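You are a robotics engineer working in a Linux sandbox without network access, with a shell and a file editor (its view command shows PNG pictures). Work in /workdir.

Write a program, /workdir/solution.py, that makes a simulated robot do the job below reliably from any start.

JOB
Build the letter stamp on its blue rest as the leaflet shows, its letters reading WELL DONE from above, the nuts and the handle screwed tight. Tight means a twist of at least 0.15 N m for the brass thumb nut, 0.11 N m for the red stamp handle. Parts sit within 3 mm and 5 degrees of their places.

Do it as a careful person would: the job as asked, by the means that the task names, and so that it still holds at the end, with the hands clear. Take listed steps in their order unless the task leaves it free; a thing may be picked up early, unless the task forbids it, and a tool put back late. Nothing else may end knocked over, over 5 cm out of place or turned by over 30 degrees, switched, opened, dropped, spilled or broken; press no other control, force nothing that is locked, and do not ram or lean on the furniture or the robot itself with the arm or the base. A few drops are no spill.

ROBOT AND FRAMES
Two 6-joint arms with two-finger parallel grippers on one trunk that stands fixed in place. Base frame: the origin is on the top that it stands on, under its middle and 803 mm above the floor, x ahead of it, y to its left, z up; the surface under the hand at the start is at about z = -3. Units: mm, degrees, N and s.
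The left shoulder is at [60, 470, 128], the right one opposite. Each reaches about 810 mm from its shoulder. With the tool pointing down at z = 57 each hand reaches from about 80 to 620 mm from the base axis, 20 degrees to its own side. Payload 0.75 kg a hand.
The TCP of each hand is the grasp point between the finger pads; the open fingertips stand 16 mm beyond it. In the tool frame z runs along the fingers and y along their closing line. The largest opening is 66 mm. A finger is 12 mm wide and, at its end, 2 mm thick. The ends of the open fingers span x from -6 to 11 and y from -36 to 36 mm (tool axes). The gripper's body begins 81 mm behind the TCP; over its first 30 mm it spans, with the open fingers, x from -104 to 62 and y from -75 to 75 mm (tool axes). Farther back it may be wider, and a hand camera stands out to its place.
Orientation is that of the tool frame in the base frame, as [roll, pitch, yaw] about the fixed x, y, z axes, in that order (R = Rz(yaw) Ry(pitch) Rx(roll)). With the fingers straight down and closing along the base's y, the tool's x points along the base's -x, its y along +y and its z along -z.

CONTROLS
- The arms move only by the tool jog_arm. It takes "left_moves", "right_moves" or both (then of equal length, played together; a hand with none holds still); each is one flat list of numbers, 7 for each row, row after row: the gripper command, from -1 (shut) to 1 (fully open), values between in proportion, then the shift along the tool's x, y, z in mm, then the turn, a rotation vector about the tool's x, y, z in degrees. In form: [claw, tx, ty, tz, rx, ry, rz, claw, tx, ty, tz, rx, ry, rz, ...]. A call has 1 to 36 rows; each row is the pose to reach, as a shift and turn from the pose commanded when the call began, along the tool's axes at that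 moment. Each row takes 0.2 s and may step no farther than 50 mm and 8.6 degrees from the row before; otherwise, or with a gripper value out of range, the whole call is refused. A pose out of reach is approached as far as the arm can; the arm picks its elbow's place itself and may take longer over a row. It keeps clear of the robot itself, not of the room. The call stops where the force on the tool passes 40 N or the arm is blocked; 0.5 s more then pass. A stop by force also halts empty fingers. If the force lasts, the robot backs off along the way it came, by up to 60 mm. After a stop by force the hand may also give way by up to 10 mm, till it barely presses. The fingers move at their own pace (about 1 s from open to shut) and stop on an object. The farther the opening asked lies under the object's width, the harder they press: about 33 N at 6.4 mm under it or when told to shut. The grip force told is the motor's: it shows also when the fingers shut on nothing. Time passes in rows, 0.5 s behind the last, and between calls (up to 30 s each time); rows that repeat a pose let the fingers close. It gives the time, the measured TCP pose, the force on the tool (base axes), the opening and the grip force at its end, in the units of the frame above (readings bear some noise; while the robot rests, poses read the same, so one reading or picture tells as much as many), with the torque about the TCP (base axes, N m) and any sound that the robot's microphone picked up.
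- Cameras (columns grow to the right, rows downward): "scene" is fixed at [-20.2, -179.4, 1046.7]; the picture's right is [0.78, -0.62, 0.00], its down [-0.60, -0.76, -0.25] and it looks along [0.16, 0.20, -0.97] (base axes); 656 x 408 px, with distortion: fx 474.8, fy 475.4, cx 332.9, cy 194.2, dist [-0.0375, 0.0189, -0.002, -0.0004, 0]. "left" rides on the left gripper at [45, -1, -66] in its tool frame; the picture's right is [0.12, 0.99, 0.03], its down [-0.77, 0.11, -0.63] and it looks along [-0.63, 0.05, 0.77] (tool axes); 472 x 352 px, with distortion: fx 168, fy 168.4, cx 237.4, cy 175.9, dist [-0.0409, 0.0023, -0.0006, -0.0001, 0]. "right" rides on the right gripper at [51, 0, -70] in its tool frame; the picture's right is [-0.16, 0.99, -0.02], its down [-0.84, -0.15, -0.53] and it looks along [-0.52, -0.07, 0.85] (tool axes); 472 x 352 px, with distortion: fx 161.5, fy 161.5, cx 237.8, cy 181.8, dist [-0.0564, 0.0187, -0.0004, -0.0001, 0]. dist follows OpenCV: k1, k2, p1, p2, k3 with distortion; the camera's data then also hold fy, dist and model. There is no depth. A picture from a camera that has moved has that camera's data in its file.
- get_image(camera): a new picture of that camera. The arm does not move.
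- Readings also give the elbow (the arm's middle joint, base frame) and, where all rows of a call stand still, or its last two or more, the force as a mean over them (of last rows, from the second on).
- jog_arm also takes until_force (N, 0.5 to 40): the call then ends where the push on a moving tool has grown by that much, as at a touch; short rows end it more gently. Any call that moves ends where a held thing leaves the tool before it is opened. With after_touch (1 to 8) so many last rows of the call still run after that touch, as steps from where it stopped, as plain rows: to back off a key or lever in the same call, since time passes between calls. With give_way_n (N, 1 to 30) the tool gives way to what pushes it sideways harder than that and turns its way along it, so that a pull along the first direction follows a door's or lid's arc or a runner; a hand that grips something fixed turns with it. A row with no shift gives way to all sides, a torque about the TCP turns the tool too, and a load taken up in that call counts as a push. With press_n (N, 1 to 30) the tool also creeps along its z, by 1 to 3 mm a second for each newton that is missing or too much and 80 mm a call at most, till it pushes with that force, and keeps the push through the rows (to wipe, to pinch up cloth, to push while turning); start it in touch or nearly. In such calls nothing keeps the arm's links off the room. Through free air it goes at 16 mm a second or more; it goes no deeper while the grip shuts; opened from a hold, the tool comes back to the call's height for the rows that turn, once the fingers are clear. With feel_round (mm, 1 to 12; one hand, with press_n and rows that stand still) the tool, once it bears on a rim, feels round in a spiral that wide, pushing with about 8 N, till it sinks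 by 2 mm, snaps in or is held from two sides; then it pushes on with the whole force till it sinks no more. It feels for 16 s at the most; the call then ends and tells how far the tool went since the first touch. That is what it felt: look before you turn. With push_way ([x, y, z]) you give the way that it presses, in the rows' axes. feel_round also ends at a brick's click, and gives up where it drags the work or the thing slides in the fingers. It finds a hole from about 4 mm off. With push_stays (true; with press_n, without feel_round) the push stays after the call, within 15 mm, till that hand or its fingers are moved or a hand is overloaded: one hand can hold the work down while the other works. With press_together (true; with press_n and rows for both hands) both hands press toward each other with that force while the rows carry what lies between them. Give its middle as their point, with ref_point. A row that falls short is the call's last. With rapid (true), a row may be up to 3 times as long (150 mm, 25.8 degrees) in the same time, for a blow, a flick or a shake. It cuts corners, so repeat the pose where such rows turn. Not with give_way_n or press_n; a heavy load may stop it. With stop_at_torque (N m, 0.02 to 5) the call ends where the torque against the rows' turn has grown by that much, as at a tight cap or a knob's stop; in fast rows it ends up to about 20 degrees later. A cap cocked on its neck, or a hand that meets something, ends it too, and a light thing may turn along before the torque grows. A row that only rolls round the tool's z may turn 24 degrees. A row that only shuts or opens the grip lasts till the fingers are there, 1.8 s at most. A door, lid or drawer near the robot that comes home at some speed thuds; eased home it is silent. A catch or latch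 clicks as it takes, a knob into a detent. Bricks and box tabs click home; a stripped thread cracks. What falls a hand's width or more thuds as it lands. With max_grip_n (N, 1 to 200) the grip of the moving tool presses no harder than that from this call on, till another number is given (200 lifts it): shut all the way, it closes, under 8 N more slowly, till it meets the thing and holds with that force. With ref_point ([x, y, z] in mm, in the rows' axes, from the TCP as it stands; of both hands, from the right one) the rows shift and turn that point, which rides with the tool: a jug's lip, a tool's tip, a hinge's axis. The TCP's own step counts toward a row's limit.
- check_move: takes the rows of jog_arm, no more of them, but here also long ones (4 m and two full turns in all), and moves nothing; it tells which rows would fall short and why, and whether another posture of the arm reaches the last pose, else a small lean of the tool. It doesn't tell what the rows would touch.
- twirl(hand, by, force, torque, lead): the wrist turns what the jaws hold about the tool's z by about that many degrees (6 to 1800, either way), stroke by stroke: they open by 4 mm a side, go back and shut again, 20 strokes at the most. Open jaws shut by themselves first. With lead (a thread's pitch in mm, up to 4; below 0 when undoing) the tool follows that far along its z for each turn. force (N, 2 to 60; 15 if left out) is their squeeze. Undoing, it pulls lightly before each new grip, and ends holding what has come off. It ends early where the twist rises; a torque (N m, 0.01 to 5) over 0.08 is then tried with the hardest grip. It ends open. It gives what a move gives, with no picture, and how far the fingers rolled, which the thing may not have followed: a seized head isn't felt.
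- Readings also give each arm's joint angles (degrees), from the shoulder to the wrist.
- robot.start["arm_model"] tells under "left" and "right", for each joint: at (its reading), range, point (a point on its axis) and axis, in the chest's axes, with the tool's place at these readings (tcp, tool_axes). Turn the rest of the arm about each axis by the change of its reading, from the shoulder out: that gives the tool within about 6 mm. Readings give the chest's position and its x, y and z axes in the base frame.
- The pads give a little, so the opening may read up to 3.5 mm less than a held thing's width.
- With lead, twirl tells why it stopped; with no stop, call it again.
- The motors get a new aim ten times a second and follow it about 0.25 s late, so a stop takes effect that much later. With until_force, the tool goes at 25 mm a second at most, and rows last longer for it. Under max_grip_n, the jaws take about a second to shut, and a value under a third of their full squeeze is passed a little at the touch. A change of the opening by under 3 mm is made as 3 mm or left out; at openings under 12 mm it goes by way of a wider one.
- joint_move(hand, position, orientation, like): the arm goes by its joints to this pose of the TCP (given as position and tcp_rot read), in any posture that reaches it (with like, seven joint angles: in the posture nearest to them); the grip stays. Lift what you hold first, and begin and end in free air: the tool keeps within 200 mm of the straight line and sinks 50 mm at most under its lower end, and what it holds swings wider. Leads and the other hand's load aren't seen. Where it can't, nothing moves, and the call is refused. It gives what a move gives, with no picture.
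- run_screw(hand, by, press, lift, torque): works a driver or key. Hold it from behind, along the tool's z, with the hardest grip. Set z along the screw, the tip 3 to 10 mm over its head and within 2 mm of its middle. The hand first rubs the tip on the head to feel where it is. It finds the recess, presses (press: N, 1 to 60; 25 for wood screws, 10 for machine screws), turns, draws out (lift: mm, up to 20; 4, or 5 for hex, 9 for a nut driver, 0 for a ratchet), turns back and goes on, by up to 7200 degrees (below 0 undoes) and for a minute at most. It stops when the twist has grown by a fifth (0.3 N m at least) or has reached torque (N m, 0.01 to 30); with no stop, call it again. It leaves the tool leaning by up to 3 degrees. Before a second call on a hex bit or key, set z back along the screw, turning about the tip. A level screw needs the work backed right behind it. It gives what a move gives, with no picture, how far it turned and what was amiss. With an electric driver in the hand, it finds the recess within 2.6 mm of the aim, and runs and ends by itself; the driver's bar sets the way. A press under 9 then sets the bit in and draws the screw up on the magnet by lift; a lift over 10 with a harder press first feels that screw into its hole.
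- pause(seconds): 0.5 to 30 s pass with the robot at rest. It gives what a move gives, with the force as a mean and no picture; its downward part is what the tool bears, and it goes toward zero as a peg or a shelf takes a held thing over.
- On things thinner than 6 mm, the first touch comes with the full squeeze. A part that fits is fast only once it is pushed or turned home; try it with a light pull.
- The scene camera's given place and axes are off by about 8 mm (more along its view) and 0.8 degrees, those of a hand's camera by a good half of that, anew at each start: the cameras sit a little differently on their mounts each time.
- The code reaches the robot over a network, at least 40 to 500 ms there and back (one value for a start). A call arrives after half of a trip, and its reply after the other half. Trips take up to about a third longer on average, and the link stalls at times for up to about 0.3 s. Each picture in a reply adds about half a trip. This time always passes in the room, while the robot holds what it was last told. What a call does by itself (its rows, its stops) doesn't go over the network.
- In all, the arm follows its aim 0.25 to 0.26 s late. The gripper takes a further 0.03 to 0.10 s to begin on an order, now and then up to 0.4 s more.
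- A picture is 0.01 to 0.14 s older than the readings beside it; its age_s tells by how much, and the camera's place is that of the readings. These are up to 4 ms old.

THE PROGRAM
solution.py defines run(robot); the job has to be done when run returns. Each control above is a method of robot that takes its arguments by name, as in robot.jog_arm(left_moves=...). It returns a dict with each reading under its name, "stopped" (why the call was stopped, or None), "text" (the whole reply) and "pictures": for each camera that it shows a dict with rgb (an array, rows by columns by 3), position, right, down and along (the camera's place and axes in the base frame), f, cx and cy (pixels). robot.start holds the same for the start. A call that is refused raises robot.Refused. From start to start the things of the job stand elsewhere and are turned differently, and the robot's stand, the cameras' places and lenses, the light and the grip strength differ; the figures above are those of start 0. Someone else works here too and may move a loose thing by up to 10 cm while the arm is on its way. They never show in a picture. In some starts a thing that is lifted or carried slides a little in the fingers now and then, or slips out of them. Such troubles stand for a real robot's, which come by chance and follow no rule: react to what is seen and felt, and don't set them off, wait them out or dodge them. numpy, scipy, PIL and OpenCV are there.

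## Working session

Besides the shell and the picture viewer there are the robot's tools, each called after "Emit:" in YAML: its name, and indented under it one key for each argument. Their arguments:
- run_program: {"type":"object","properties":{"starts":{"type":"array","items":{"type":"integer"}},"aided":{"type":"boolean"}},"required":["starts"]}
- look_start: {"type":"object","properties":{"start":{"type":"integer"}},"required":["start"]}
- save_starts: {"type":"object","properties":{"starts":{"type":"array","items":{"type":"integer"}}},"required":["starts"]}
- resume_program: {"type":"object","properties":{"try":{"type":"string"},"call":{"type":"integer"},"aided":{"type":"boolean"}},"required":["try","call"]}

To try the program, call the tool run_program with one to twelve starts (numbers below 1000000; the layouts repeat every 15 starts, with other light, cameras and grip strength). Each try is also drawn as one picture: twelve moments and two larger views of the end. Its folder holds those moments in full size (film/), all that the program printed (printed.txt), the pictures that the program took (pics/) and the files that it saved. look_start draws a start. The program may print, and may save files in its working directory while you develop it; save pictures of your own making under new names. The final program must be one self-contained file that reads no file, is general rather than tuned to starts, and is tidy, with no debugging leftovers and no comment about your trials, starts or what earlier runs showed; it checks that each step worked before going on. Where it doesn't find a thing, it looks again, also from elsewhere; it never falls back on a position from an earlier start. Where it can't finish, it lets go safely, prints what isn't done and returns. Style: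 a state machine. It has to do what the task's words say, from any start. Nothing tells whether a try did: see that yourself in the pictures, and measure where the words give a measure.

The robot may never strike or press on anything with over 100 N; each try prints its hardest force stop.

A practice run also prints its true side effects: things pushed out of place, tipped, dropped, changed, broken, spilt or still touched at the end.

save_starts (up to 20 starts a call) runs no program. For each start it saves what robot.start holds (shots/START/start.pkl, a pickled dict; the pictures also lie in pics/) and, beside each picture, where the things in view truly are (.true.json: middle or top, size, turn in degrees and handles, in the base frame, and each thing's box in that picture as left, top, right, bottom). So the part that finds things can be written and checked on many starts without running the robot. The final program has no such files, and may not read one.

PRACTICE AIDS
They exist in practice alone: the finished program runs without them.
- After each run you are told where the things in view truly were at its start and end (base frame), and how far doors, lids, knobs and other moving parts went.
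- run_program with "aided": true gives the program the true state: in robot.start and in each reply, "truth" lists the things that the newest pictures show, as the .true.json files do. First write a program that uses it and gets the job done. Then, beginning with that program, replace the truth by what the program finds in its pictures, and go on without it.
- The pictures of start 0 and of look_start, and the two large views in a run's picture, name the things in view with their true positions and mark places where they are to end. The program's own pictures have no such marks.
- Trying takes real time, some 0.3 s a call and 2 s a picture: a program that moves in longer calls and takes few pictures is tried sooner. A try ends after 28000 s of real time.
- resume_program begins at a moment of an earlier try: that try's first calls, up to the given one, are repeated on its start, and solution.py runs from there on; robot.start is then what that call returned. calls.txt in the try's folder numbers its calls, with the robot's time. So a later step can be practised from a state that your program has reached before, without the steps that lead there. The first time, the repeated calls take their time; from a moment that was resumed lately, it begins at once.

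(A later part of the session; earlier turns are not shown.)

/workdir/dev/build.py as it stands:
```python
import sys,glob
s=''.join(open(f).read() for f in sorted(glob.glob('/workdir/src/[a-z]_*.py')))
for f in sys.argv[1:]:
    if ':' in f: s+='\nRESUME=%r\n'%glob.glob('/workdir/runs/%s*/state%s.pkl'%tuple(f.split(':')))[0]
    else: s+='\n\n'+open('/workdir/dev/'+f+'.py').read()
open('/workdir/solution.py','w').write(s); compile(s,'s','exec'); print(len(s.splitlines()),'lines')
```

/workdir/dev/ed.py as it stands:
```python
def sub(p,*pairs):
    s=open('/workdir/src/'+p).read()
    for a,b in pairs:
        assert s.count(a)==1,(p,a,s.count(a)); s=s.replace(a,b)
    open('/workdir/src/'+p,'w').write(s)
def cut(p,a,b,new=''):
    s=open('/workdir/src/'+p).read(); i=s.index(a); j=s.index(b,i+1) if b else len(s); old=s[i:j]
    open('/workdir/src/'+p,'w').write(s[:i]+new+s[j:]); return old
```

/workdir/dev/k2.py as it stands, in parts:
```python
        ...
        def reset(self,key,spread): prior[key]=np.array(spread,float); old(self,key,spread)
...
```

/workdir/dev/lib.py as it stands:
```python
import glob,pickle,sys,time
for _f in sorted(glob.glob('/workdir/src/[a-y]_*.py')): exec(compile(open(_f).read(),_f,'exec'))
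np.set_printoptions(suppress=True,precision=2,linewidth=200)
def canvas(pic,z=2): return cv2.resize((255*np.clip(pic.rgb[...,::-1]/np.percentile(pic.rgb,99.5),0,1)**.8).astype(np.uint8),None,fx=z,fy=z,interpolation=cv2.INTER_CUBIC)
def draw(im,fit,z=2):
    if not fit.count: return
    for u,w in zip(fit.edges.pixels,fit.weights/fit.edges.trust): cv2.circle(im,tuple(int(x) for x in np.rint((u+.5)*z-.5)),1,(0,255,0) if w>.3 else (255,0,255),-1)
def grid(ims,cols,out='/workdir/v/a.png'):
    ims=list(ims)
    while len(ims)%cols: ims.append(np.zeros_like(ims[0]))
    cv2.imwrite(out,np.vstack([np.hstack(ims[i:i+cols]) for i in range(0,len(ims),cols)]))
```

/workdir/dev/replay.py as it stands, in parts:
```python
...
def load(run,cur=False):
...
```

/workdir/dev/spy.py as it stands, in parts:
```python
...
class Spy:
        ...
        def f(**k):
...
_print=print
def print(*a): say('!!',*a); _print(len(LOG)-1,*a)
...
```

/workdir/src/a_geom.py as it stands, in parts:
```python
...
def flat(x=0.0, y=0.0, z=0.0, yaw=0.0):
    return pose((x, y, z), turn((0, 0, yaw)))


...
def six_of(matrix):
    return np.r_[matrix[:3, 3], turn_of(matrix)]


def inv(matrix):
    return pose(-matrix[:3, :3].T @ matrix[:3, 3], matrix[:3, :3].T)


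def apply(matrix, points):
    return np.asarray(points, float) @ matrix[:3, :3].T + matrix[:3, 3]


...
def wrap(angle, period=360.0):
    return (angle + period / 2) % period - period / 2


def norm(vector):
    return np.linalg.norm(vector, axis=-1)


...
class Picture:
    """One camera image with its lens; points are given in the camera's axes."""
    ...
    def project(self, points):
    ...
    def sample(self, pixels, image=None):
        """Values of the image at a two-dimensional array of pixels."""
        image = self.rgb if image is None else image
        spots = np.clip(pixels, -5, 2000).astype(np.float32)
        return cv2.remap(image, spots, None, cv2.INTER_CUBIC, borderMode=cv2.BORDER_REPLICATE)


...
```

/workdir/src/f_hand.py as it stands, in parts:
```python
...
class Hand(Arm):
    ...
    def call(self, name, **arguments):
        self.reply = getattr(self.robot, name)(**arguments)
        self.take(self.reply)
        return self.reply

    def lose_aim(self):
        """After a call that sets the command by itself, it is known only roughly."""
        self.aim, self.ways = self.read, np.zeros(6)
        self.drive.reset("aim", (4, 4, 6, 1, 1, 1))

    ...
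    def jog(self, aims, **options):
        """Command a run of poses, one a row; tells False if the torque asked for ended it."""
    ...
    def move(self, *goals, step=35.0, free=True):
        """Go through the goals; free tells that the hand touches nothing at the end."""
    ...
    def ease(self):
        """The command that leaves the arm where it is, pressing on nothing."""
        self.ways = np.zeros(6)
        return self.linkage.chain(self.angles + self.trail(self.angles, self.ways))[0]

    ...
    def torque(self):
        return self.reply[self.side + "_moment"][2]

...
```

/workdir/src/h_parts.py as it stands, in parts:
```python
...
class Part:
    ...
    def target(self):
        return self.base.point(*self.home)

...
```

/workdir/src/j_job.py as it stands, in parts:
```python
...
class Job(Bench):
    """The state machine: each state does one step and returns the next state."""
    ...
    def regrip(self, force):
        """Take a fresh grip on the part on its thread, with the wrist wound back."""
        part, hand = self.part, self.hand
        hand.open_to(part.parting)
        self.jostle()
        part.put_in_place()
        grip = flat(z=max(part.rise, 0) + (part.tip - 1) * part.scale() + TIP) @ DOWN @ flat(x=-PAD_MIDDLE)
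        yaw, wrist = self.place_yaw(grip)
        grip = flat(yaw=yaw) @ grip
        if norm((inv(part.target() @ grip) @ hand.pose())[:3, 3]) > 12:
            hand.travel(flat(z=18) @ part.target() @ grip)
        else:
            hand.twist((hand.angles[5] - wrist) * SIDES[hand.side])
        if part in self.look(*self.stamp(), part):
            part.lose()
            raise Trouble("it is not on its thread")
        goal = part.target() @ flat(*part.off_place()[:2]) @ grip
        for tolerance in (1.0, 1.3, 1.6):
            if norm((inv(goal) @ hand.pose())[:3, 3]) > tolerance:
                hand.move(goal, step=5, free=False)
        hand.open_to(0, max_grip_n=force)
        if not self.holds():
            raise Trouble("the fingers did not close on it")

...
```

```bash
cd /workdir && sed -n '/GRASP nut/,/took only 0.04/p' runs/022_start14/say.txt | sed -E 's/ (re|fr):[^ ]+//g' | grep -v "claw [0-9]* 37" | cut -c1-130 | awk 'NR>8' | head -120
```

```text
  go 364 r (42 -196 48) err (0.0 -0.4 0.0) 0.2 F (1 0 -3) j7 -10
  go 366 r (128 24 101) err (0.5 -0.3 -0.0) 0.3 F (-0 1 1) j7 -157
 look 367 nu:45/0.77/3.0 pl:48/0.65/3.0 hand (-2.8 -0.0 -20.6) 0.1 off (0.7 0.8 42.2)
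SEAT nut t=753 s=0.981
  go 368 r (132 21 74) err (0.3 -1.1 0.2) 0.3 F (0 2 1) j7 -156
 look 369 nu:45/0.74/1.2 pl:47/0.78/2.0 hand (-2.8 -0.0 -20.6) 0.1 off (3.8 4.6 14.1)
  go 370 r (132 23 71) err (0.8 0.2 0.5) 0.2 F (-1 -6 -1) j7 -156
  go 371 r (133 23 71) err (1.0 0.6 1.1) 0.2 F (2 6 0) j7 -156
  go 372 r (133 22 68) err (1.0 0.0 -0.8) 0.2 F (0 7 -0) j7 -156
  go 373 r (132 23 68) err (1.0 0.3 4.9) 0.4 F (1 -1 11) j7 -156
 look 374 nu:47/0.70/2.6 pl:77/0.74/2.9 hand (-2.6 -0.0 -20.7) 0.2 off (2.0 4.5 8.0)
  go 375 r (128 24 73) err (0.5 -0.7 -1.1) 0.3 F (-0 -5 -0) j7 -155
 look 376 nu:45/0.73/1.8 pl:69/0.69/1.4 hand (-2.7 -0.0 -20.6) 0.3 off (1.0 0.9 13.2)
  go 377 r (128 25 72) err (0.4 0.1 1.2) 0.2 F (-1 -2 0) j7 -155
  go 378 r (127 25 66) err (-0.9 0.5 2.9) 0.2 F (1 -1 8) j7 -155
 look 379 nu:47/0.73/3.9 nu:44/0.78/2.1 pl:67/0.74/3.7 pl:67/0.75/2.0 MISSING ['frame'] hand (-0.4 -0.2 -21.9) 3.2 off (0.0 -1.2 4
  twist 381 323 j7 167.8 M 0.02 lag -0.0 w 21.6 F (1 6 1) (-0.3 -0.5 26.0)
 look 382 nu:46/0.72/1.6 pl:112/0.73/3.7m0.4 pl:112/0.74/2.2m0.4 hand (0.0 -0.3 -22.0) 3.8 off (1.8 0.0 3.6)
SCREW nut t=786 s=0.981
  twist 387 -326 j7 -157.3 M 0.01 lag -0.4 w 36.5 F (0 2 -1) (0.8 -0.0 25.7)
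 look 388 pl:76/0.69/2.6 nu:64/0.68/3.1 off (0.6 -0.2 5.9)
  go 389 r (127 25 64) err (-0.0 0.0 0.5) 0.3 F (-1 -6 -0) j7 -157
  claw 390 0 21.8 12.2
  twist 392 325 j7 167.7 M 0.02 lag 0.0 w 21.8 F (2 5 0) (0.3 -3.9 23.5)
SCREW nut t=809 s=0.981
  twist 396 -326 j7 -157.6 M -0.02 lag -0.5 w 36.7 F (0 -2 -1) (0.5 -3.8 23.5)
 look 397 pl:80/0.78/1.7 nu:56/0.70/2.2 off (-0.2 -0.1 4.6)
  go 398 r (128 25 63) err (0.5 0.4 0.5) 0.4 F (-1 -5 -0) j7 -158
  claw 399 0 21.6 12.6
  twist 401 326 j7 167.9 M 0.02 lag -0.1 w 21.1 F (2 1 -1) (0.2 -3.1 21.1)
SCREW nut t=833 s=0.981
  twist 405 -326 j7 -157.4 M 0.00 lag -0.6 w 37.2 F (1 5 -0) (0.8 -2.3 21.3)
 look 406 pl:77/0.83/2.0 nu:56/0.73/2.7 off (0.0 -0.2 3.7)
  go 407 r (128 23 62) err (0.7 -0.2 0.6) 0.4 F (-1 -6 -0) j7 -157
  claw 408 0 21.1 12.2
  twist 410 325 j7 167.8 M 0.05 lag -0.0 w 21.1 F (2 5 2) (0.5 -2.7 22.2)
SCREW nut t=857 s=0.981
  twist 414 -325 j7 -157.0 M -0.01 lag -0.6 w 37.2 F (0 2 -0) (0.6 -2.3 22.1)
 look 415 pl:77/0.83/1.4 nu:56/0.72/2.7 off (-0.2 -0.2 2.8)
  go 416 r (127 25 60) err (0.2 0.4 -0.2) 0.1 F (-1 -5 -1) j7 -158
  claw 417 0 21.1 11.8
  twist 419 326 j7 167.7 M 0.00 lag 0.1 w 21.1 F (2 7 0) (0.1 -1.4 20.6)
SCREW nut t=881 s=0.981
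  twist 423 -326 j7 -157.6 M 0.02 lag -0.4 w 37.2 F (-0 -2 -1) (-0.3 -2.2 20.2)
 look 424 pl:75/0.85/1.1 nu:56/0.72/2.7 MISSING ['frame'] off (-0.1 -0.2 1.9)
  go 425 r (127 24 59) err (0.0 -0.0 -0.4) 0.4 F (-0 -3 0) j7 -158
  claw 426 0 21.1 12.5
  twist 428 326 j7 167.5 M 0.04 lag 0.2 w 21.1 F (1 5 2) (0.6 -3.2 19.5)
SCREW nut t=904 s=0.981
  twist 432 -326 j7 -157.7 M 0.02 lag -0.5 w 37.2 F (0 3 -0) (0.4 -2.9 19.4)
 look 433 pl:76/0.82/1.0 nu:58/0.70/2.6 off (-0.2 -0.2 1.0)
  go 434 r (127 24 60) err (0.0 0.4 1.0) 0.4 F (-1 -6 -0) j7 -158
  claw 435 0 21.1 12.5
  twist 437 326 j7 168.0 M 0.00 lag -0.2 w 21.1 F (0 4 -1) (0.2 -2.0 19.8)
SCREW nut t=928 s=0.981
  twist 441 -326 j7 -157.7 M -0.03 lag -0.2 w 37.2 F (0 -0 -1) (0.5 -2.3 19.6)
 look 442 pl:82/0.79/3.8 pl:82/0.79/2.6 nu:56/0.67/1.7 off (-0.2 -0.1 0.3)
  go 443 r (128 24 58) err (0.9 -0.1 0.3) 0.3 F (-1 -4 -1) j7 -158
  claw 444 0 21.1 12.6
   # 445 {'stopped': 'stopped in row 17 (right hand): the torque grew by the amount asked; the command'}
  twist 445 326 j7 -52.5 M -0.04 lag 0.0 w 21.1 F (-0 1 4) (-1.6 2.1 19.6)
TIGHTEN nut t=945 s=0.981
  twist 447 -104 j7 -157.4 M -0.01 lag 0.4 w 37.2 F (-0 3 -1) (-1.3 3.2 23.9)
 look 448 pl:76/0.81/2.3 nu:52/0.78/2.6 off (-0.4 -0.1 0.2)
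  go 449 r (128 26 61) err (0.4 1.4 2.8) 0.7 F (1 7 0) j7 -158
  go 450 r (127 26 59) err (-0.1 1.5 1.4) 0.8 F (1 3 1) j7 -158
  go 451 r (127 25 59) err (-0.1 0.1 1.5) 0.8 F (-0 -0 -1) j7 -158
  claw 452 0 21.1 20.9
  twist 453 2 j7 -158.1 M 0.05 lag 1.1 w 21.1 F (2 2 -1) (-1.5 -2.5 20.5)
  twist 454 2 j7 -156.5 M 0.07 lag 1.1 w 21.1 F (0 3 1) (-1.7 -2.4 20.5)
  twist 455 2 j7 -155.2 M 0.10 lag 1.3 w 21.1 F (0 2 0) (-1.7 -2.4 20.5)
  twist 456 2 j7 -153.7 M 0.06 lag 1.3 w 21.1 F (0 2 0) (-1.9 -2.3 20.6)
  twist 457 2 j7 -152.3 M 0.07 lag 1.4 w 21.1 F (2 2 -0) (-1.9 -2.3 20.6)
  twist 458 2 j7 -150.4 M 0.06 lag 1.1 w 21.1 F (-0 2 -0) (-2.0 -2.2 20.6)
  twist 459 2 j7 -149.2 M 0.12 lag 1.3 w 21.1 F (0 3 0) (-2.1 -2.1 20.6)
  twist 460 2 j7 -148.0 M 0.09 lag 1.6 w 21.1 F (1 3 -1) (-2.1 -2.1 20.6)
  twist 461 2 j7 -146.2 M 0.13 lag 1.3 w 21.1 F (0 3 -0) (-2.2 -2.0 20.6)
  twist 462 2 j7 -145.1 M 0.06 lag 1.6 w 21.1 F (1 2 0) (-2.2 -1.9 20.6)
  twist 463 2 j7 -143.3 M 0.12 lag 1.3 w 21.1 F (2 2 0) (-2.2 -1.9 20.6)
  twist 465 -14 j7 -157.7 M -0.02 lag 0.1 w 37.0 F (1 4 -1) (-1.4 -0.3 24.3)
 look 466 pl:76/0.77/2.6 nu:44/0.78/1.7 off (-0.1 -0.1 0.2)
  go 467 r (127 26 63) err (0.0 1.5 5.2) 0.8 F (-1 -3 -1) j7 -158
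  go 468 r (127 26 63) err (0.1 2.0 5.2) 0.9 F (0 3 -0) j7 -158
  go 469 r (127 25 62) err (0.1 1.2 4.4) 0.8 F (1 4 0) j7 -158
  claw 470 0 21.6 21.2
  twist 471 2 j7 -157.9 M 0.11 lag 1.2 w 21.6 F (0 1 0) (-0.9 -1.3 23.4)
  twist 472 2 j7 -156.6 M 0.11 lag 1.4 w 21.6 F (-0 2 0) (-0.8 -1.1 23.3)
  twist 473 2 j7 -154.7 M 0.04 lag 1.0 w 21.4 F (-0 4 1) (-0.9 -0.4 23.4)
  twist 475 -2 j7 -157.5 M -0.02 lag 0.6 w 37.2 F (1 1 -2) (-1.0 0.0 25.0)
 look 476 pl:76/0.79/1.7 nu:64/0.65/2.3 off (-0.3 -0.1 0.2)
  go 477 r (128 28 67) err (0.6 3.1 8.8) 1.4 F (-0 -3 -1) j7 -159
  go 478 r (128 26 65) err (0.5 1.6 7.4) 1.2 F (0 3 1) j7 -159
  go 479 r (128 26 65) err (0.6 1.1 7.4) 1.0 F (0 -2 1) j7 -159
  claw 480 0 21.4 20.9
  twist 481 2 j7 -158.6 M 0.08 lag 1.3 w 21.4 F (1 -1 0) (-1.2 -1.4 26.5)
  twist 482 2 j7 -156.9 M 0.05 lag 1.2 w 21.4 F (-0 2 0) (-1.2 -1.3 26.5)
  twist 483 2 j7 -155.8 M 0.06 lag 1.5 w 21.4 F (1 3 -1) (-1.3 -1.2 26.5)
  twist 484 2 j7 -153.9 M 0.09 lag 1.1 w 21.1 F (0 3 1) (-1.1 -0.9 26.5)
  twist 485 2 j7 -151.9 M 0.04 lag 0.8 w 21.1 F (0 2 1) (-1.1 -0.9 26.5)
  twist 486 2 j7 -150.7 M 0.01 lag 1.0 w 21.1 F (0 1 1) (-1.1 -1.1 26.7)
  twist 488 -6 j7 -157.5 M -0.01 lag 0.5 w 37.0 F (-0 0 -2) (-1.4 0.7 31.1)
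 look 489 pl:78/0.82/1.9 nu:64/0.67/2.5 off (-0.2 -0.1 0.3)
  go 490 r (128 27 66) err (0.3 2.1 8.4) 1.3 F (-0 -2 1) j7 -159
  go 491 r (128 27 65) err (0.5 2.4 7.1) 1.5 F (0 2 1) j7 -159
  go 492 r (127 24 65) err (0.2 0.1 6.8) 0.8 F (-1 -4 0) j7 -158
  claw 493 0 21.4 20.7
  twist 494 2 j7 -158.2 M 0.06 lag 1.2 w 21.4 F (1 2 -1) (-1.4 -2.1 26.0)
  twist 495 2 j7 -156.9 M 0.08 lag 1.3 w 21.4 F (-0 0 -0) (-1.3 -1.7 26.0)
  twist 496 2 j7 -155.5 M 0.06 lag 1.4 w 21.4 F (1 2 -0) (-1.2 -1.6 25.9)
  twist 497 2 j7 -154.1 M 0.07 lag 1.4 w 21.1 F (0 2 -0) (-1.1 -1.4 25.9)
  twist 498 2 j7 -152.5 M 0.04 lag 1.3 w 21.1 F (0 2 0) (-1.0 -1.1 25.9)
  twist 499 2 j7 -150.7 M 0.02 lag 0.9 w 21.1 F (0 1 1) (-0.6 -0.9 26.2)
  twist 500 2 j7 -149.4 M 0.07 lag 1.1 w 20.9 F (-0 1 -0) (-0.6 -0.9 26.2)
  twist 501 2 j7 -148.2 M 0.09 lag 1.3 w 20.9 F (0 2 0) (-0.5 -0.9 26.2)
  twist 502 2 j7 -147.1 M 0.07 lag 1.6 w 20.9 F (0 1 0) (-0.4 -0.7 26.2)
  twist 503 2 j7 -145.4 M 0.11 lag 1.4 w 20.9 F (-1 -2 -0) (-0.7 -0.8 26.9)
  twist 504 2 j7 -144.2 M 0.13 lag 1.7 w 20.9 F (1 1 0) (-0.7 -0.8 27.1)
!! nut: it took only 0.08 N m
RECOVER nut t=1038 s=0.981
  go 506 r (128 28 118) err (-0.0 1.8 10.1) 1.5 F (1 2 -2) j7 -145
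```

```bash
cd /workdir && cat > dev/tr.py <<'E'
import sys,glob,pickle
# tr.py run names from to
L=pickle.load(open(sorted(glob.glob(f'/workdir/runs/{sys.argv[1]}*'))[0]+'/log.pkl','rb')); N=sys.argv[2].split(','); last=None
for i in range(int(sys.argv[3]),min(int(sys.argv[4])+1,len(L))):
    if L[i][0]=='get_image':
        s=' '.join('%s(%d %d %d)/%d/%d'%(t['name'].split()[-1][0] if 'block' not in t['name'] else t['name'][:3],*t['centre'],t['yaw'],t['tilt']) for t in L[i][2]['truth'] if 'yaw' in t and any(n in t['name'] for n in N))
        if s!=last: print(i,s)
        last=s
E
python dev/tr.py 022 rest,frame,nut 365 625; sed -n '/took only 0.08/,/not on its/p' runs/022_start14/say.txt | awk '/twist [0-9]+ 2 /{printf "%s/%s/%s ",$7,$9,$11; next} /claw [0-9]+ 0|!!|#|go /{print ""; printf "%s  ", substr($0,1,50)}' | cut -c1-220 | tail -32
```

```text
367 r(133 -27 6)/-89/0 f(133 -26 29)/91/0 n(133 30 87)/42/0 n(5 -301 9)/129/0
369 r(133 -27 6)/-89/0 f(133 -26 29)/91/0 n(137 27 59)/40/1 n(5 -301 9)/129/0
374 r(133 -27 6)/-89/0 f(133 -26 29)/91/0 n(138 29 53)/40/1 n(5 -301 9)/129/0
376 r(133 -27 6)/-89/0 f(133 -26 29)/91/0 n(134 30 58)/40/1 n(5 -301 9)/129/0
379 r(133 -27 6)/-89/0 f(133 -26 29)/91/0 n(132 31 51)/36/0 n(5 -301 9)/129/0
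382 r(133 -27 6)/-89/0 f(133 -26 29)/91/0 n(132 31 50)/72/0 n(5 -301 9)/129/0
397 r(133 -27 6)/-89/0 f(134 -26 29)/91/0 n(133 31 50)/106/0 n(5 -301 9)/129/0
406 r(133 -27 6)/-89/0 f(133 -26 29)/91/0 n(132 30 49)/133/0 n(5 -301 9)/129/0
415 r(133 -27 6)/-89/0 f(134 -26 29)/91/0 n(133 31 48)/168/0 n(5 -301 9)/129/0
424 r(133 -27 6)/-89/0 f(134 -26 29)/91/0 n(133 31 47)/-156/0 n(5 -301 9)/129/0
433 r(133 -27 6)/-89/0 f(134 -26 29)/91/0 n(133 31 46)/-120/0 n(5 -301 9)/129/0
442 r(133 -27 6)/-89/0 f(134 -26 29)/91/0 n(133 31 45)/-84/0 n(5 -301 9)/129/0
448 r(133 -27 6)/-89/0 f(134 -26 29)/91/0 n(133 31 45)/173/0 n(5 -301 9)/129/0
466 r(133 -27 6)/-89/0 f(133 -26 29)/91/0 n(133 30 45)/158/0 n(5 -301 9)/129/0
476 r(133 -27 6)/-89/0 f(134 -26 29)/91/0 n(133 31 45)/158/0 n(5 -301 9)/129/0
489 r(133 -27 6)/-89/0 f(133 -26 29)/91/0 n(132 31 45)/158/0 n(5 -301 9)/129/0
509 r(133 -27 6)/-89/0 f(133 -26 29)/91/0 n(133 30 45)/155/0 n(5 -301 9)/129/0
515 r(133 -27 6)/-89/0 f(134 -26 29)/91/0 n(133 30 45)/155/0 n(5 -301 9)/129/0
532 r(133 -26 6)/-89/0 f(133 -27 29)/91/0 n(132 30 45)/155/0 n(5 -301 9)/129/0
538 r(133 -27 6)/-89/0 f(134 -27 29)/91/0 n(133 30 45)/154/0 n(5 -301 9)/129/0
554 r(133 -27 6)/-89/0 f(134 -26 32)/90/3 n(134 30 50)/151/2 n(5 -301 9)/129/0
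569 r(133 -27 6)/-89/0 f(133 -27 29)/91/0 n(133 30 45)/150/0 n(5 -301 9)/129/0
583 r(133 -27 6)/-89/0 f(133 -27 29)/91/0 n(133 30 45)/145/0 n(5 -301 9)/129/0
601 r(133 -27 6)/-89/0 f(133 -27 29)/91/0 n(133 30 45)/134/0 n(5 -301 9)/129/0
608 r(133 -27 6)/-89/0 f(134 -26 29)/91/0 n(133 31 45)/134/0 n(5 -301 9)/129/0
624 r(134 -27 6)/-90/0 f(133 -27 31)/89/6 n(132 30 48)/127/6 n(5 -301 9)/129/0
!! nut: it took only 0.04 N m  
  go 529 r (127 26 118) err (0.1 1.1 9.8) 1.4 F (1  
  go 531 r (128 24 77) err (0.1 -0.1 1.0) 0.2 F (0  
  go 533 r (128 23 58) err (0.5 -0.5 0.0) 0.2 F (-  
  claw 534 0 21.8 12.4  
   # 535 {'stopped': 'stopped in row 4 (right hand  
  go 539 r (128 26 64) err (0.4 2.4 5.6) 1.0 F (-0  
  go 540 r (128 25 63) err (0.4 0.4 5.4) 0.6 F (0   
  go 541 r (127 26 63) err (0.0 2.1 5.3) 1.0 F (0   
  claw 542 0 21.6 21.0  0.04/0.9/21.6 0.10/1.2/21.6 0.11/1.3/21.6 0.10/1.2/21.6 0.10/1.4/21.6 0.09/1.6/21.6 0.10/1.3/21.6 0.06/1.3/21.4 0.03/1.0/21.1 
  go 553 r (128 27 86) err (0.1 3.0 9.6) 1.4 F (0   
  go 555 r (126 22 60) err (-1.4 -0.0 2.2) 0.4 F (  
  go 556 r (126 23 60) err (-1.3 0.3 2.3) 0.5 F (-  
  go 557 r (126 24 60) err (-1.3 1.0 2.4) 0.6 F (0  
  claw 558 0 21.6 21.0  0.07/0.5/21.6 0.07/0.6/21.6 0.09/0.5/21.6 0.08/0.4/21.6 0.09/0.3/21.6 0.07/0.6/21.6 0.05/0.2/21.4 0.01/0.3/21.1 
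  go 570 r (127 23 58) err (-0.4 -1.5 -0.0) 0.1 F   
  go 571 r (127 23 58) err (-0.4 -1.5 -0.0) 0.1 F   
  claw 572 0 21.6 21.3  0.08/0.5/21.6 0.11/0.5/21.6 0.12/0.5/21.6 0.11/0.6/21.6 0.12/0.6/21.6 0.14/0.6/21.6 0.13/0.6/21.6 0.03/0.6/21.6 
  go 584 r (127 24 58) err (-0.8 -0.2 0.4) 0.3 F (  
  claw 585 0 21.6 21.7  0.11/0.6/21.6 0.13/0.7/21.6 0.09/0.8/21.6 0.14/0.9/21.6 0.09/0.8/21.6 0.14/0.8/21.6 0.17/0.8/21.6 0.13/0.9/21.6 0.15/0.6/21.6 0.12/1.0/21.6 0.14/0.6/21.6 
!! nut: it took only 0.12 N m  
  go 598 r (125 23 109) err (-0.1 -0.7 0.6) 0.2 F   
  go 600 r (126 24 77) err (-1.6 0.0 0.8) 0.1 F (1  
  go 602 r (126 24 58) err (-1.4 -0.2 0.2) 0.1 F (  
  go 603 r (127 24 58) err (-0.8 0.6 -0.5) 0.2 F (  
  claw 604 0 21.1 12.1  
   # 605 {'stopped': 'stopped in row 3 (right hand  
  go 609 r (127 26 60) err (-0.5 1.7 2.4) 0.4 F (-  
  go 610 r (127 26 60) err (-0.5 1.2 2.4) 0.3 F (1  
  go 611 r (127 26 60) err (-0.3 1.3 1.5) 0.5 F (1  
  claw 612 0 20.9 21.1  0.08/1.0/20.9 0.15/1.6/20.9 0.20/1.8/21.1 0.23/1.7/21.1 0.20/1.7/21.1 0.17/1.7/21.1 0.18/1.9/21.1 0.22/1.6/21.1 0.11/1.3/21.4 
!! nut: it is not on its thread  
```

```bash
cd /workdir && cat > /tmp/e.py <<'E'
exec(open('/workdir/dev/ed.py').read())
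sub('f_hand.py',('''        self.aim, self.ways = self.read, np.zeros(6)
        self.drive.reset("aim", (4, 4, 6, 1, 1, 1))''','''        self.aim = self.ease()
        self.drive.reset("aim", (4, 4, 8, 1, 1, 1))'''))
sub('j_job.py',('hand.move(goal, step=5, free=False)','hand.move(goal, step=5)'))
E
python /tmp/e.py; cat > dev/x7.py <<'E'
def tru(j):
    j.robot.get_image(camera=j.hand.side); c=j.part.target()[:2,3]
    T=[t for t in TRUTH[0] if 'yaw' in t]; f=[t for t in T if 'plate' in t['name']]; n=[t for t in T if j.part.name in t['name'] and norm(t['centre'][:2]-c)<25]
    return '%d'%wrap(n[0]['yaw']-f[0]['yaw'])+'/%d'%f[0]['tilt'] if f and n else '?'
def steps(j,n,by,lim):
    h=j.hand; o=[]
    try:
        j.regrip(200); o.append('from %s w%.1f:'%(tru(j),h.opening))
        for i in range(n):
            a=h.aim; h.jog([a@flat(yaw=by/2),a@flat(yaw=by)]); o.append('%.2f/%.1f/%.1f>%s'%(h.torque(),six_of(inv(h.read)@h.aim)[5],h.opening,tru(j)))
            if h.torque()>lim: break
    except Trouble as t: o.append(str(t)[20:70])
    _print('steps',by,*o)
def tw(j,t):
    h=j.hand; j.regrip(200); r=h.call('twirl',hand=h.side,by=120,force=15,torque=t,lead=1.0); h.lose_aim()
    _print('twirl',t,tru(j),[(k,r[k]) for k in r if not k.startswith(('left','right_','chest','clock','text','pictures','truth')) and 'allow' not in k and r[k]])
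def tighten(j):
    k=j.steps.index(j.part); _print(j.part.name,'stop at',tru(j),'rise %.1f'%j.part.rise)
    if k==10: steps(j,22,6,1); steps(j,6,16,1); tw(j,.3)
    if k==11: tw(j,.15); tw(j,.2); steps(j,10,6,1)
    if k==12: steps(j,20,4,.45)
    j.part.rise,j.part.tight=0,True
    return j.release
Job.tighten=tighten
E
python dev/build.py spy x7 021:357
```

```text
1612 lines
```

Emit:
resume_program:
  try: "021_start14"
  call: 357
  aided: true

```text
start 14: the program ran to its end; ended at 1471 s after 360 calls; force stops 0; side effects: none; picture: runs/023_start14/film.png
truly, at the start (base frame, mm): blue stamp rest middle [102.0, -15.0, 6.0], turned -90.0 degrees; white letter frame middle [77.0, -281.0, 31.0], turned 71.0 degrees; red letter block middle [122.0, 167.0, 16.0], turned -4.0 degrees; yellow letter block middle [72.0, 133.0, 16.0], turned -1.0 degrees; green letter block middle [84.0, 283.0, 16.0], turned -3.0 degrees; green letter block middle [131.0, 280.0, 16.0], turned -1.0 degrees; blue letter block middle [120.0, 129.0, 16.0], turned -95.0 degrees; orange letter block middle [78.0, 208.0, 16.0], turned 88.0 degrees; purple letter block middle [125.0, 204.0, 16.0], turned 86.0 degrees; yellow letter block middle [129.0, 242.0, 16.0], turned -2.0 degrees; brown back plate middle [166.0, -296.0, 20.0], turned 84.0 degrees; brass thumb nut middle [5.0, -301.0, 9.0], turned 129.0 degrees; red stamp handle middle [25.0, -248.0, 23.0], turned -78.0 degrees; letter stamp leaflet middle [476.0, -9.0, 120.0], turned -83.0 degrees; blank white sheet middle [290.0, 305.0, -5.0], its own corners [[209.0, 405.0, -2.0], [224.0, 195.0, -1.0], [371.0, 206.0, -5.0], [356.0, 415.0, -5.0]], 100% lying open; pink letter block middle [75.0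, 170.0, 16.0], turned -94.0 degrees
truly, at the end (base frame, mm): blue stamp rest middle [138.0, -38.0, 6.0], turned -93.0 degrees; white letter frame middle [138.0, -37.0, 29.0], turned 87.0 degrees; brown back plate middle [137.0, -37.0, 39.0], turned 87.0 degrees; brass thumb nut middle [141.0, 19.0, 45.0], turned 130.0 degrees; brass thumb nut middle [135.0, -94.0, 46.0], turned 36.0 degrees; red stamp handle middle [137.0, -37.0, 60.0], turned -88.0 degrees; blank white sheet middle [290.0, 305.0, -5.0], its own corners [[209.0, 405.0, -2.0], [224.0, 195.0, -1.0], [371.0, 206.0, -5.0], [356.0, 415.0, -5.0]], 100% lying open; stamped sheet middle [320.0, -368.0, -5.0], its own corners [[222.0, -262.0, -2.0], [218.0, -474.0, -5.0], [422.0, -476.0, -1.0], [422.0, -261.0, -5.0]], 100% lying open; red ink pad lid middle [459.0, 350.0, 8.0], turned to -0.0 degrees (shut 0.0, open 178.0); red ink pad middle [460.0, 349.0, 1.0], turned -38.0 degrees; stamp parts board middle [97.0, -275.0, 4.0], turned -110.0 degrees; black letter block middle [81.0, 247.0, 16.0], turned -94.0 degrees; letter board middle [101.0, 207.0, 4.0], turned -94.0 degrees; yellow slip middle [261.0, 535.0, -5.0], its own corners [[212.0, 611.0, -2.0], [204.0, 463.0, -5.0], [309.0, 458.0, -1.0], [317.0, 606.0, -5.0]], 100% lying open; pink letter block middle [75.0, 171.0, 16.0], turned -94.0 degrees; cream stamp middle [365.0, -541.0, 14.0], turned 145.0 degrees
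truly, parts that move: red ink pad lid turns from 0 (shut) to 178 (open) degrees: -0 at the start, -0 to -0 on the way, -0 at the end
nut stop at 96/2 rise -0.2
steps 6 from 96/2 w21.6: 0.12/1.0/21.6>93/2 0.09/1.0/21.6>92/2 0.04/0.6/21.1>92/2 0.13/1.2/21.1>90/2 0.12/1.5/20.9>86/2 0.15/1.6/20.9>80/1 0.16/1.7/21.1>75/1 0.19/1.8/21.1>70/1 0.23/2.2/21.1>66/1 0.20/2.2/21.4>63/1 0.27/2.2/21.6>60/1 0.20/2.2/21.6>58/1 0.21/2.1/21.6>57/1 0.11/1.6/21.6>57/1 0.03/0.6/21.1>57/1 0.20/1.6/21.1>56/1 0.24/2.2/21.1>53/1 0.22/1.9/21.4>50/1 0.19/1.8/21.6>48/1 0.21/1.6/21.6>47/1 0.14/1.0/21.6>46/1 0.04/0.4/21.1>46/1
steps 16 from 46/1 w21.1: 0.18/1.4/21.8>45/1 0.12/0.9/21.1>45/1 0.25/2.3/21.4>43/1 0.10/1.7/20.9>42/1 0.00/1.6/12.2>42/2 ght hand): the held thing left the tool; the comma
twirl 0.3 43/1 [('fingers rolled', 120.0), ('strokes', 2)]
nut stop at 37/1 rise 1.1
twirl 0.15 15/1 [('stopped', 'the twist at the wrist rose to the torque asked for'), ('fingers rolled', 29.0), ('strokes', 2)]
twirl 0.2 -17/0 [('fingers rolled', 120.0), ('strokes', 3)]
steps 6 from -17/0 w21.6: 0.14/1.3/21.6>-22/0 0.19/1.3/21.6>-25/0 0.16/1.5/21.6>-28/0 0.13/1.3/21.6>-28/0 0.08/0.9/21.1>-29/0 0.17/1.6/21.1>-30/0 0.19/1.8/20.9>-34/0 0.20/1.6/20.9>-40/0 0.21/1.9/20.9>-45/0 0.17/1.9/21.1>-51/0
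handle stop at -171/0 rise 0.3
steps 4 from -170/0 w29.5: 0.22/1.5/29.5>-172/0 0.39/2.8/29.5>-175/0 0.44/3.4/29.5>-175/0 0.46/3.6/29.5>-175/0
717 The stamp is built.
calls 718 pics 101 (1400 92) real 1506 cpu 16
```

```bash
cd /workdir && python dev/tr.py 023 rest 358 720 | tr '\n' ' '; echo; python dev/tr.py 021 rest 0 720 | tr '\n' ' '; echo; grep -hE "^(TIGHTEN|SEAT)" runs/023_start14/say.txt; grep -h "#" runs/02[123]*/say.txt | grep -v "'stopped'" | cut -c1-150 | head; sed -n '/SEAT/,/SCREW/p' runs/023_start14/say.txt | grep -E "look|twist|SEAT" | sed -E 's/ (re|fr):[^ ]+//g' | cut -c1-150; python dev/tr.py 023 handle 660 720
```

```text
359 r(133 -27 6)/-89/0 507 r(134 -27 6)/-90/0 509 r(135 -28 6)/-90/0 511 r(137 -31 6)/-91/0 521 r(138 -38 6)/-92/0 616 r(138 -37 6)/-92/0 641 r(138 -37 6)/-93/0 643 r(138 -38 6)/-93/0 
4 r(102 -15 6)/-90/0 35 r(107 -19 6)/-90/0 46 r(114 -22 6)/-90/0 57 r(123 -24 6)/-87/0 68 r(132 -26 6)/-88/0 79 r(133 -27 6)/-89/0 428 r(133 -26 6)/-89/0 438 r(133 -27 6)/-89/0 448 r(133 -26 6)/-89/0 458 r(133 -21 6)/-90/0 506 r(132 -21 6)/-90/0 
SEAT nut t=752 s=0.981
SEAT nut t=1067 s=0.981
SEAT handle t=1335 s=0.981
   # 520 {'fingers rolled': '120.0', 'strokes': '2'}
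   # 615 {'fingers rolled': '120.0', 'strokes': '3'}
SEAT nut t=752 s=0.981
 look 368 nu:44/0.81/1.5 pl:54/0.73/2.0m0.6 hand (-2.7 -0.0 -21.0) 0.1 off (2.2 4.4 14.7)
 look 371 nu:46/0.73/1.6 pl:71/0.78/1.3 MISSING ['frame'] hand (-2.6 -0.0 -21.0) 0.1 off (1.6 4.4 8.3)
 look 373 nu:46/0.78/1.6 pl:72/0.75/1.3m0.4 hand (-2.6 -0.0 -20.9) 0.2 off (-0.0 0.2 14.3)
 look 376 nu:44/0.75/3.0 pl:69/0.84/3.5 pl:69/0.84/1.8 MISSING ['frame'] hand (-2.5 -0.0 -21.2) 0.3 off (-1.2 -0.1 6.2)
  twist 378 325 j7 167.6 M 0.04 lag 0.1 w 21.6 F (1 5 2) (0.1 -1.3 26.7)
 look 379 nu:44/0.63/2.7 pl:116/0.76/4.3 pl:114/0.76/2.1 hand (-2.3 -0.0 -21.1) 0.4 off (0.3 0.3 5.2)
SEAT nut t=1067 s=0.981
 look 535 nu:47/0.75/1.7 pl:91/0.74/1.8 hand (-1.5 -0.0 -20.0) 0.1 off (2.8 4.4 13.8)
 look 538 nu:47/0.71/2.1 pl:103/0.74/1.1 hand (-1.5 -0.0 -19.9) 0.1 off (2.6 4.4 7.5)
 look 540 nu:46/0.73/1.0 pl:68/0.68/2.3 hand (-1.5 -0.0 -19.9) 0.2 off (0.2 0.1 12.9)
 look 543 nu:45/0.70/7.3 nu:43/0.74/2.7 pl:66/0.75/2.2 hand (1.6 -0.3 -20.6) 4.5 off (3.0 -2.3 4.1)
  twist 545 327 j7 167.8 M 0.02 lag 0.1 w 20.9 F (-0 2 -1) (-0.2 -1.8 23.3)
 look 546 nu:45/0.70/2.2 pl:61/0.76/1.3 hand (1.7 -0.3 -20.2) 4.6 off (3.2 -1.8 1.9)
SEAT handle t=1335 s=0.981
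 look 656 ha:52/0.52/1.2 ha:49/0.53/1.5 pl:67/0.77/1.5 hand (-3.1 -0.1 -39.5) 0.1 off (2.4 4.4 14.9)
 look 659 ha:48/0.49/1.4 ha:48/0.53/1.8 pl:70/0.81/1.1 hand (-3.2 -0.0 -39.6) 0.1 off (-0.3 5.2 7.5)
 look 661 ha:50/0.50/0.9 ha:50/0.56/2.0 pl:66/0.81/0.9 hand (-3.5 0.2 -38.0) 3.0 off (0.2 -0.3 15.7)
 look 664 ha:51/0.55/1.5 ha:50/0.52/1.3 pl:68/0.82/1.1 hand (-3.5 0.2 -37.6) 3.6 off (-0.8 0.8 5.7)
  twist 666 325 j7 167.3 M 0.04 lag 0.5 w 29.5 F (1 6 -0) (0.1 -3.8 40.1)
 look 667 ha:50/0.37/4.8 ha:52/0.62/2.2 pl:76/0.86/1.2 hand (-2.5 0.0 -38.0) 1.0 off (-0.5 1.9 2.0)
661 h(136 -38 74)/57/3
664 h(136 -38 64)/56/1
667 h(137 -38 63)/93/1
672 h(137 -38 63)/93/0
680 h(138 -38 62)/131/0
689 h(137 -37 61)/169/0
695 h(137 -37 60)/-83/0
706 h(137 -37 60)/-85/0
708 h(137 -37 60)/-88/0
```

```bash
cd /workdir/dev && cat > sc.py <<'E'
from lib import *
ims=[]
for s in range(15):
    st=pickle.load(open(f'/workdir/shots/{s}/start.pkl','rb')); pic=Picture(st['pictures']['scene'])
    x,y=np.meshgrid(np.arange(520,-60,-3.6),np.arange(420,-420,-3.6),indexing='ij')
    a=pic.sample(pic.project(apply(inv(pic.told),np.dstack([x,y,0*x]))))[...,::-1]; im=(255*np.clip(a/np.percentile(a,99),0,1)**.8).astype(np.uint8).copy()
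    cv2.circle(im,(int(420/3.6),int((520-335)/3.6)),12,(255,0,255),1); ims.append(im)
grid(ims,5)
E
python sc.py
```

```text
(no output)
```

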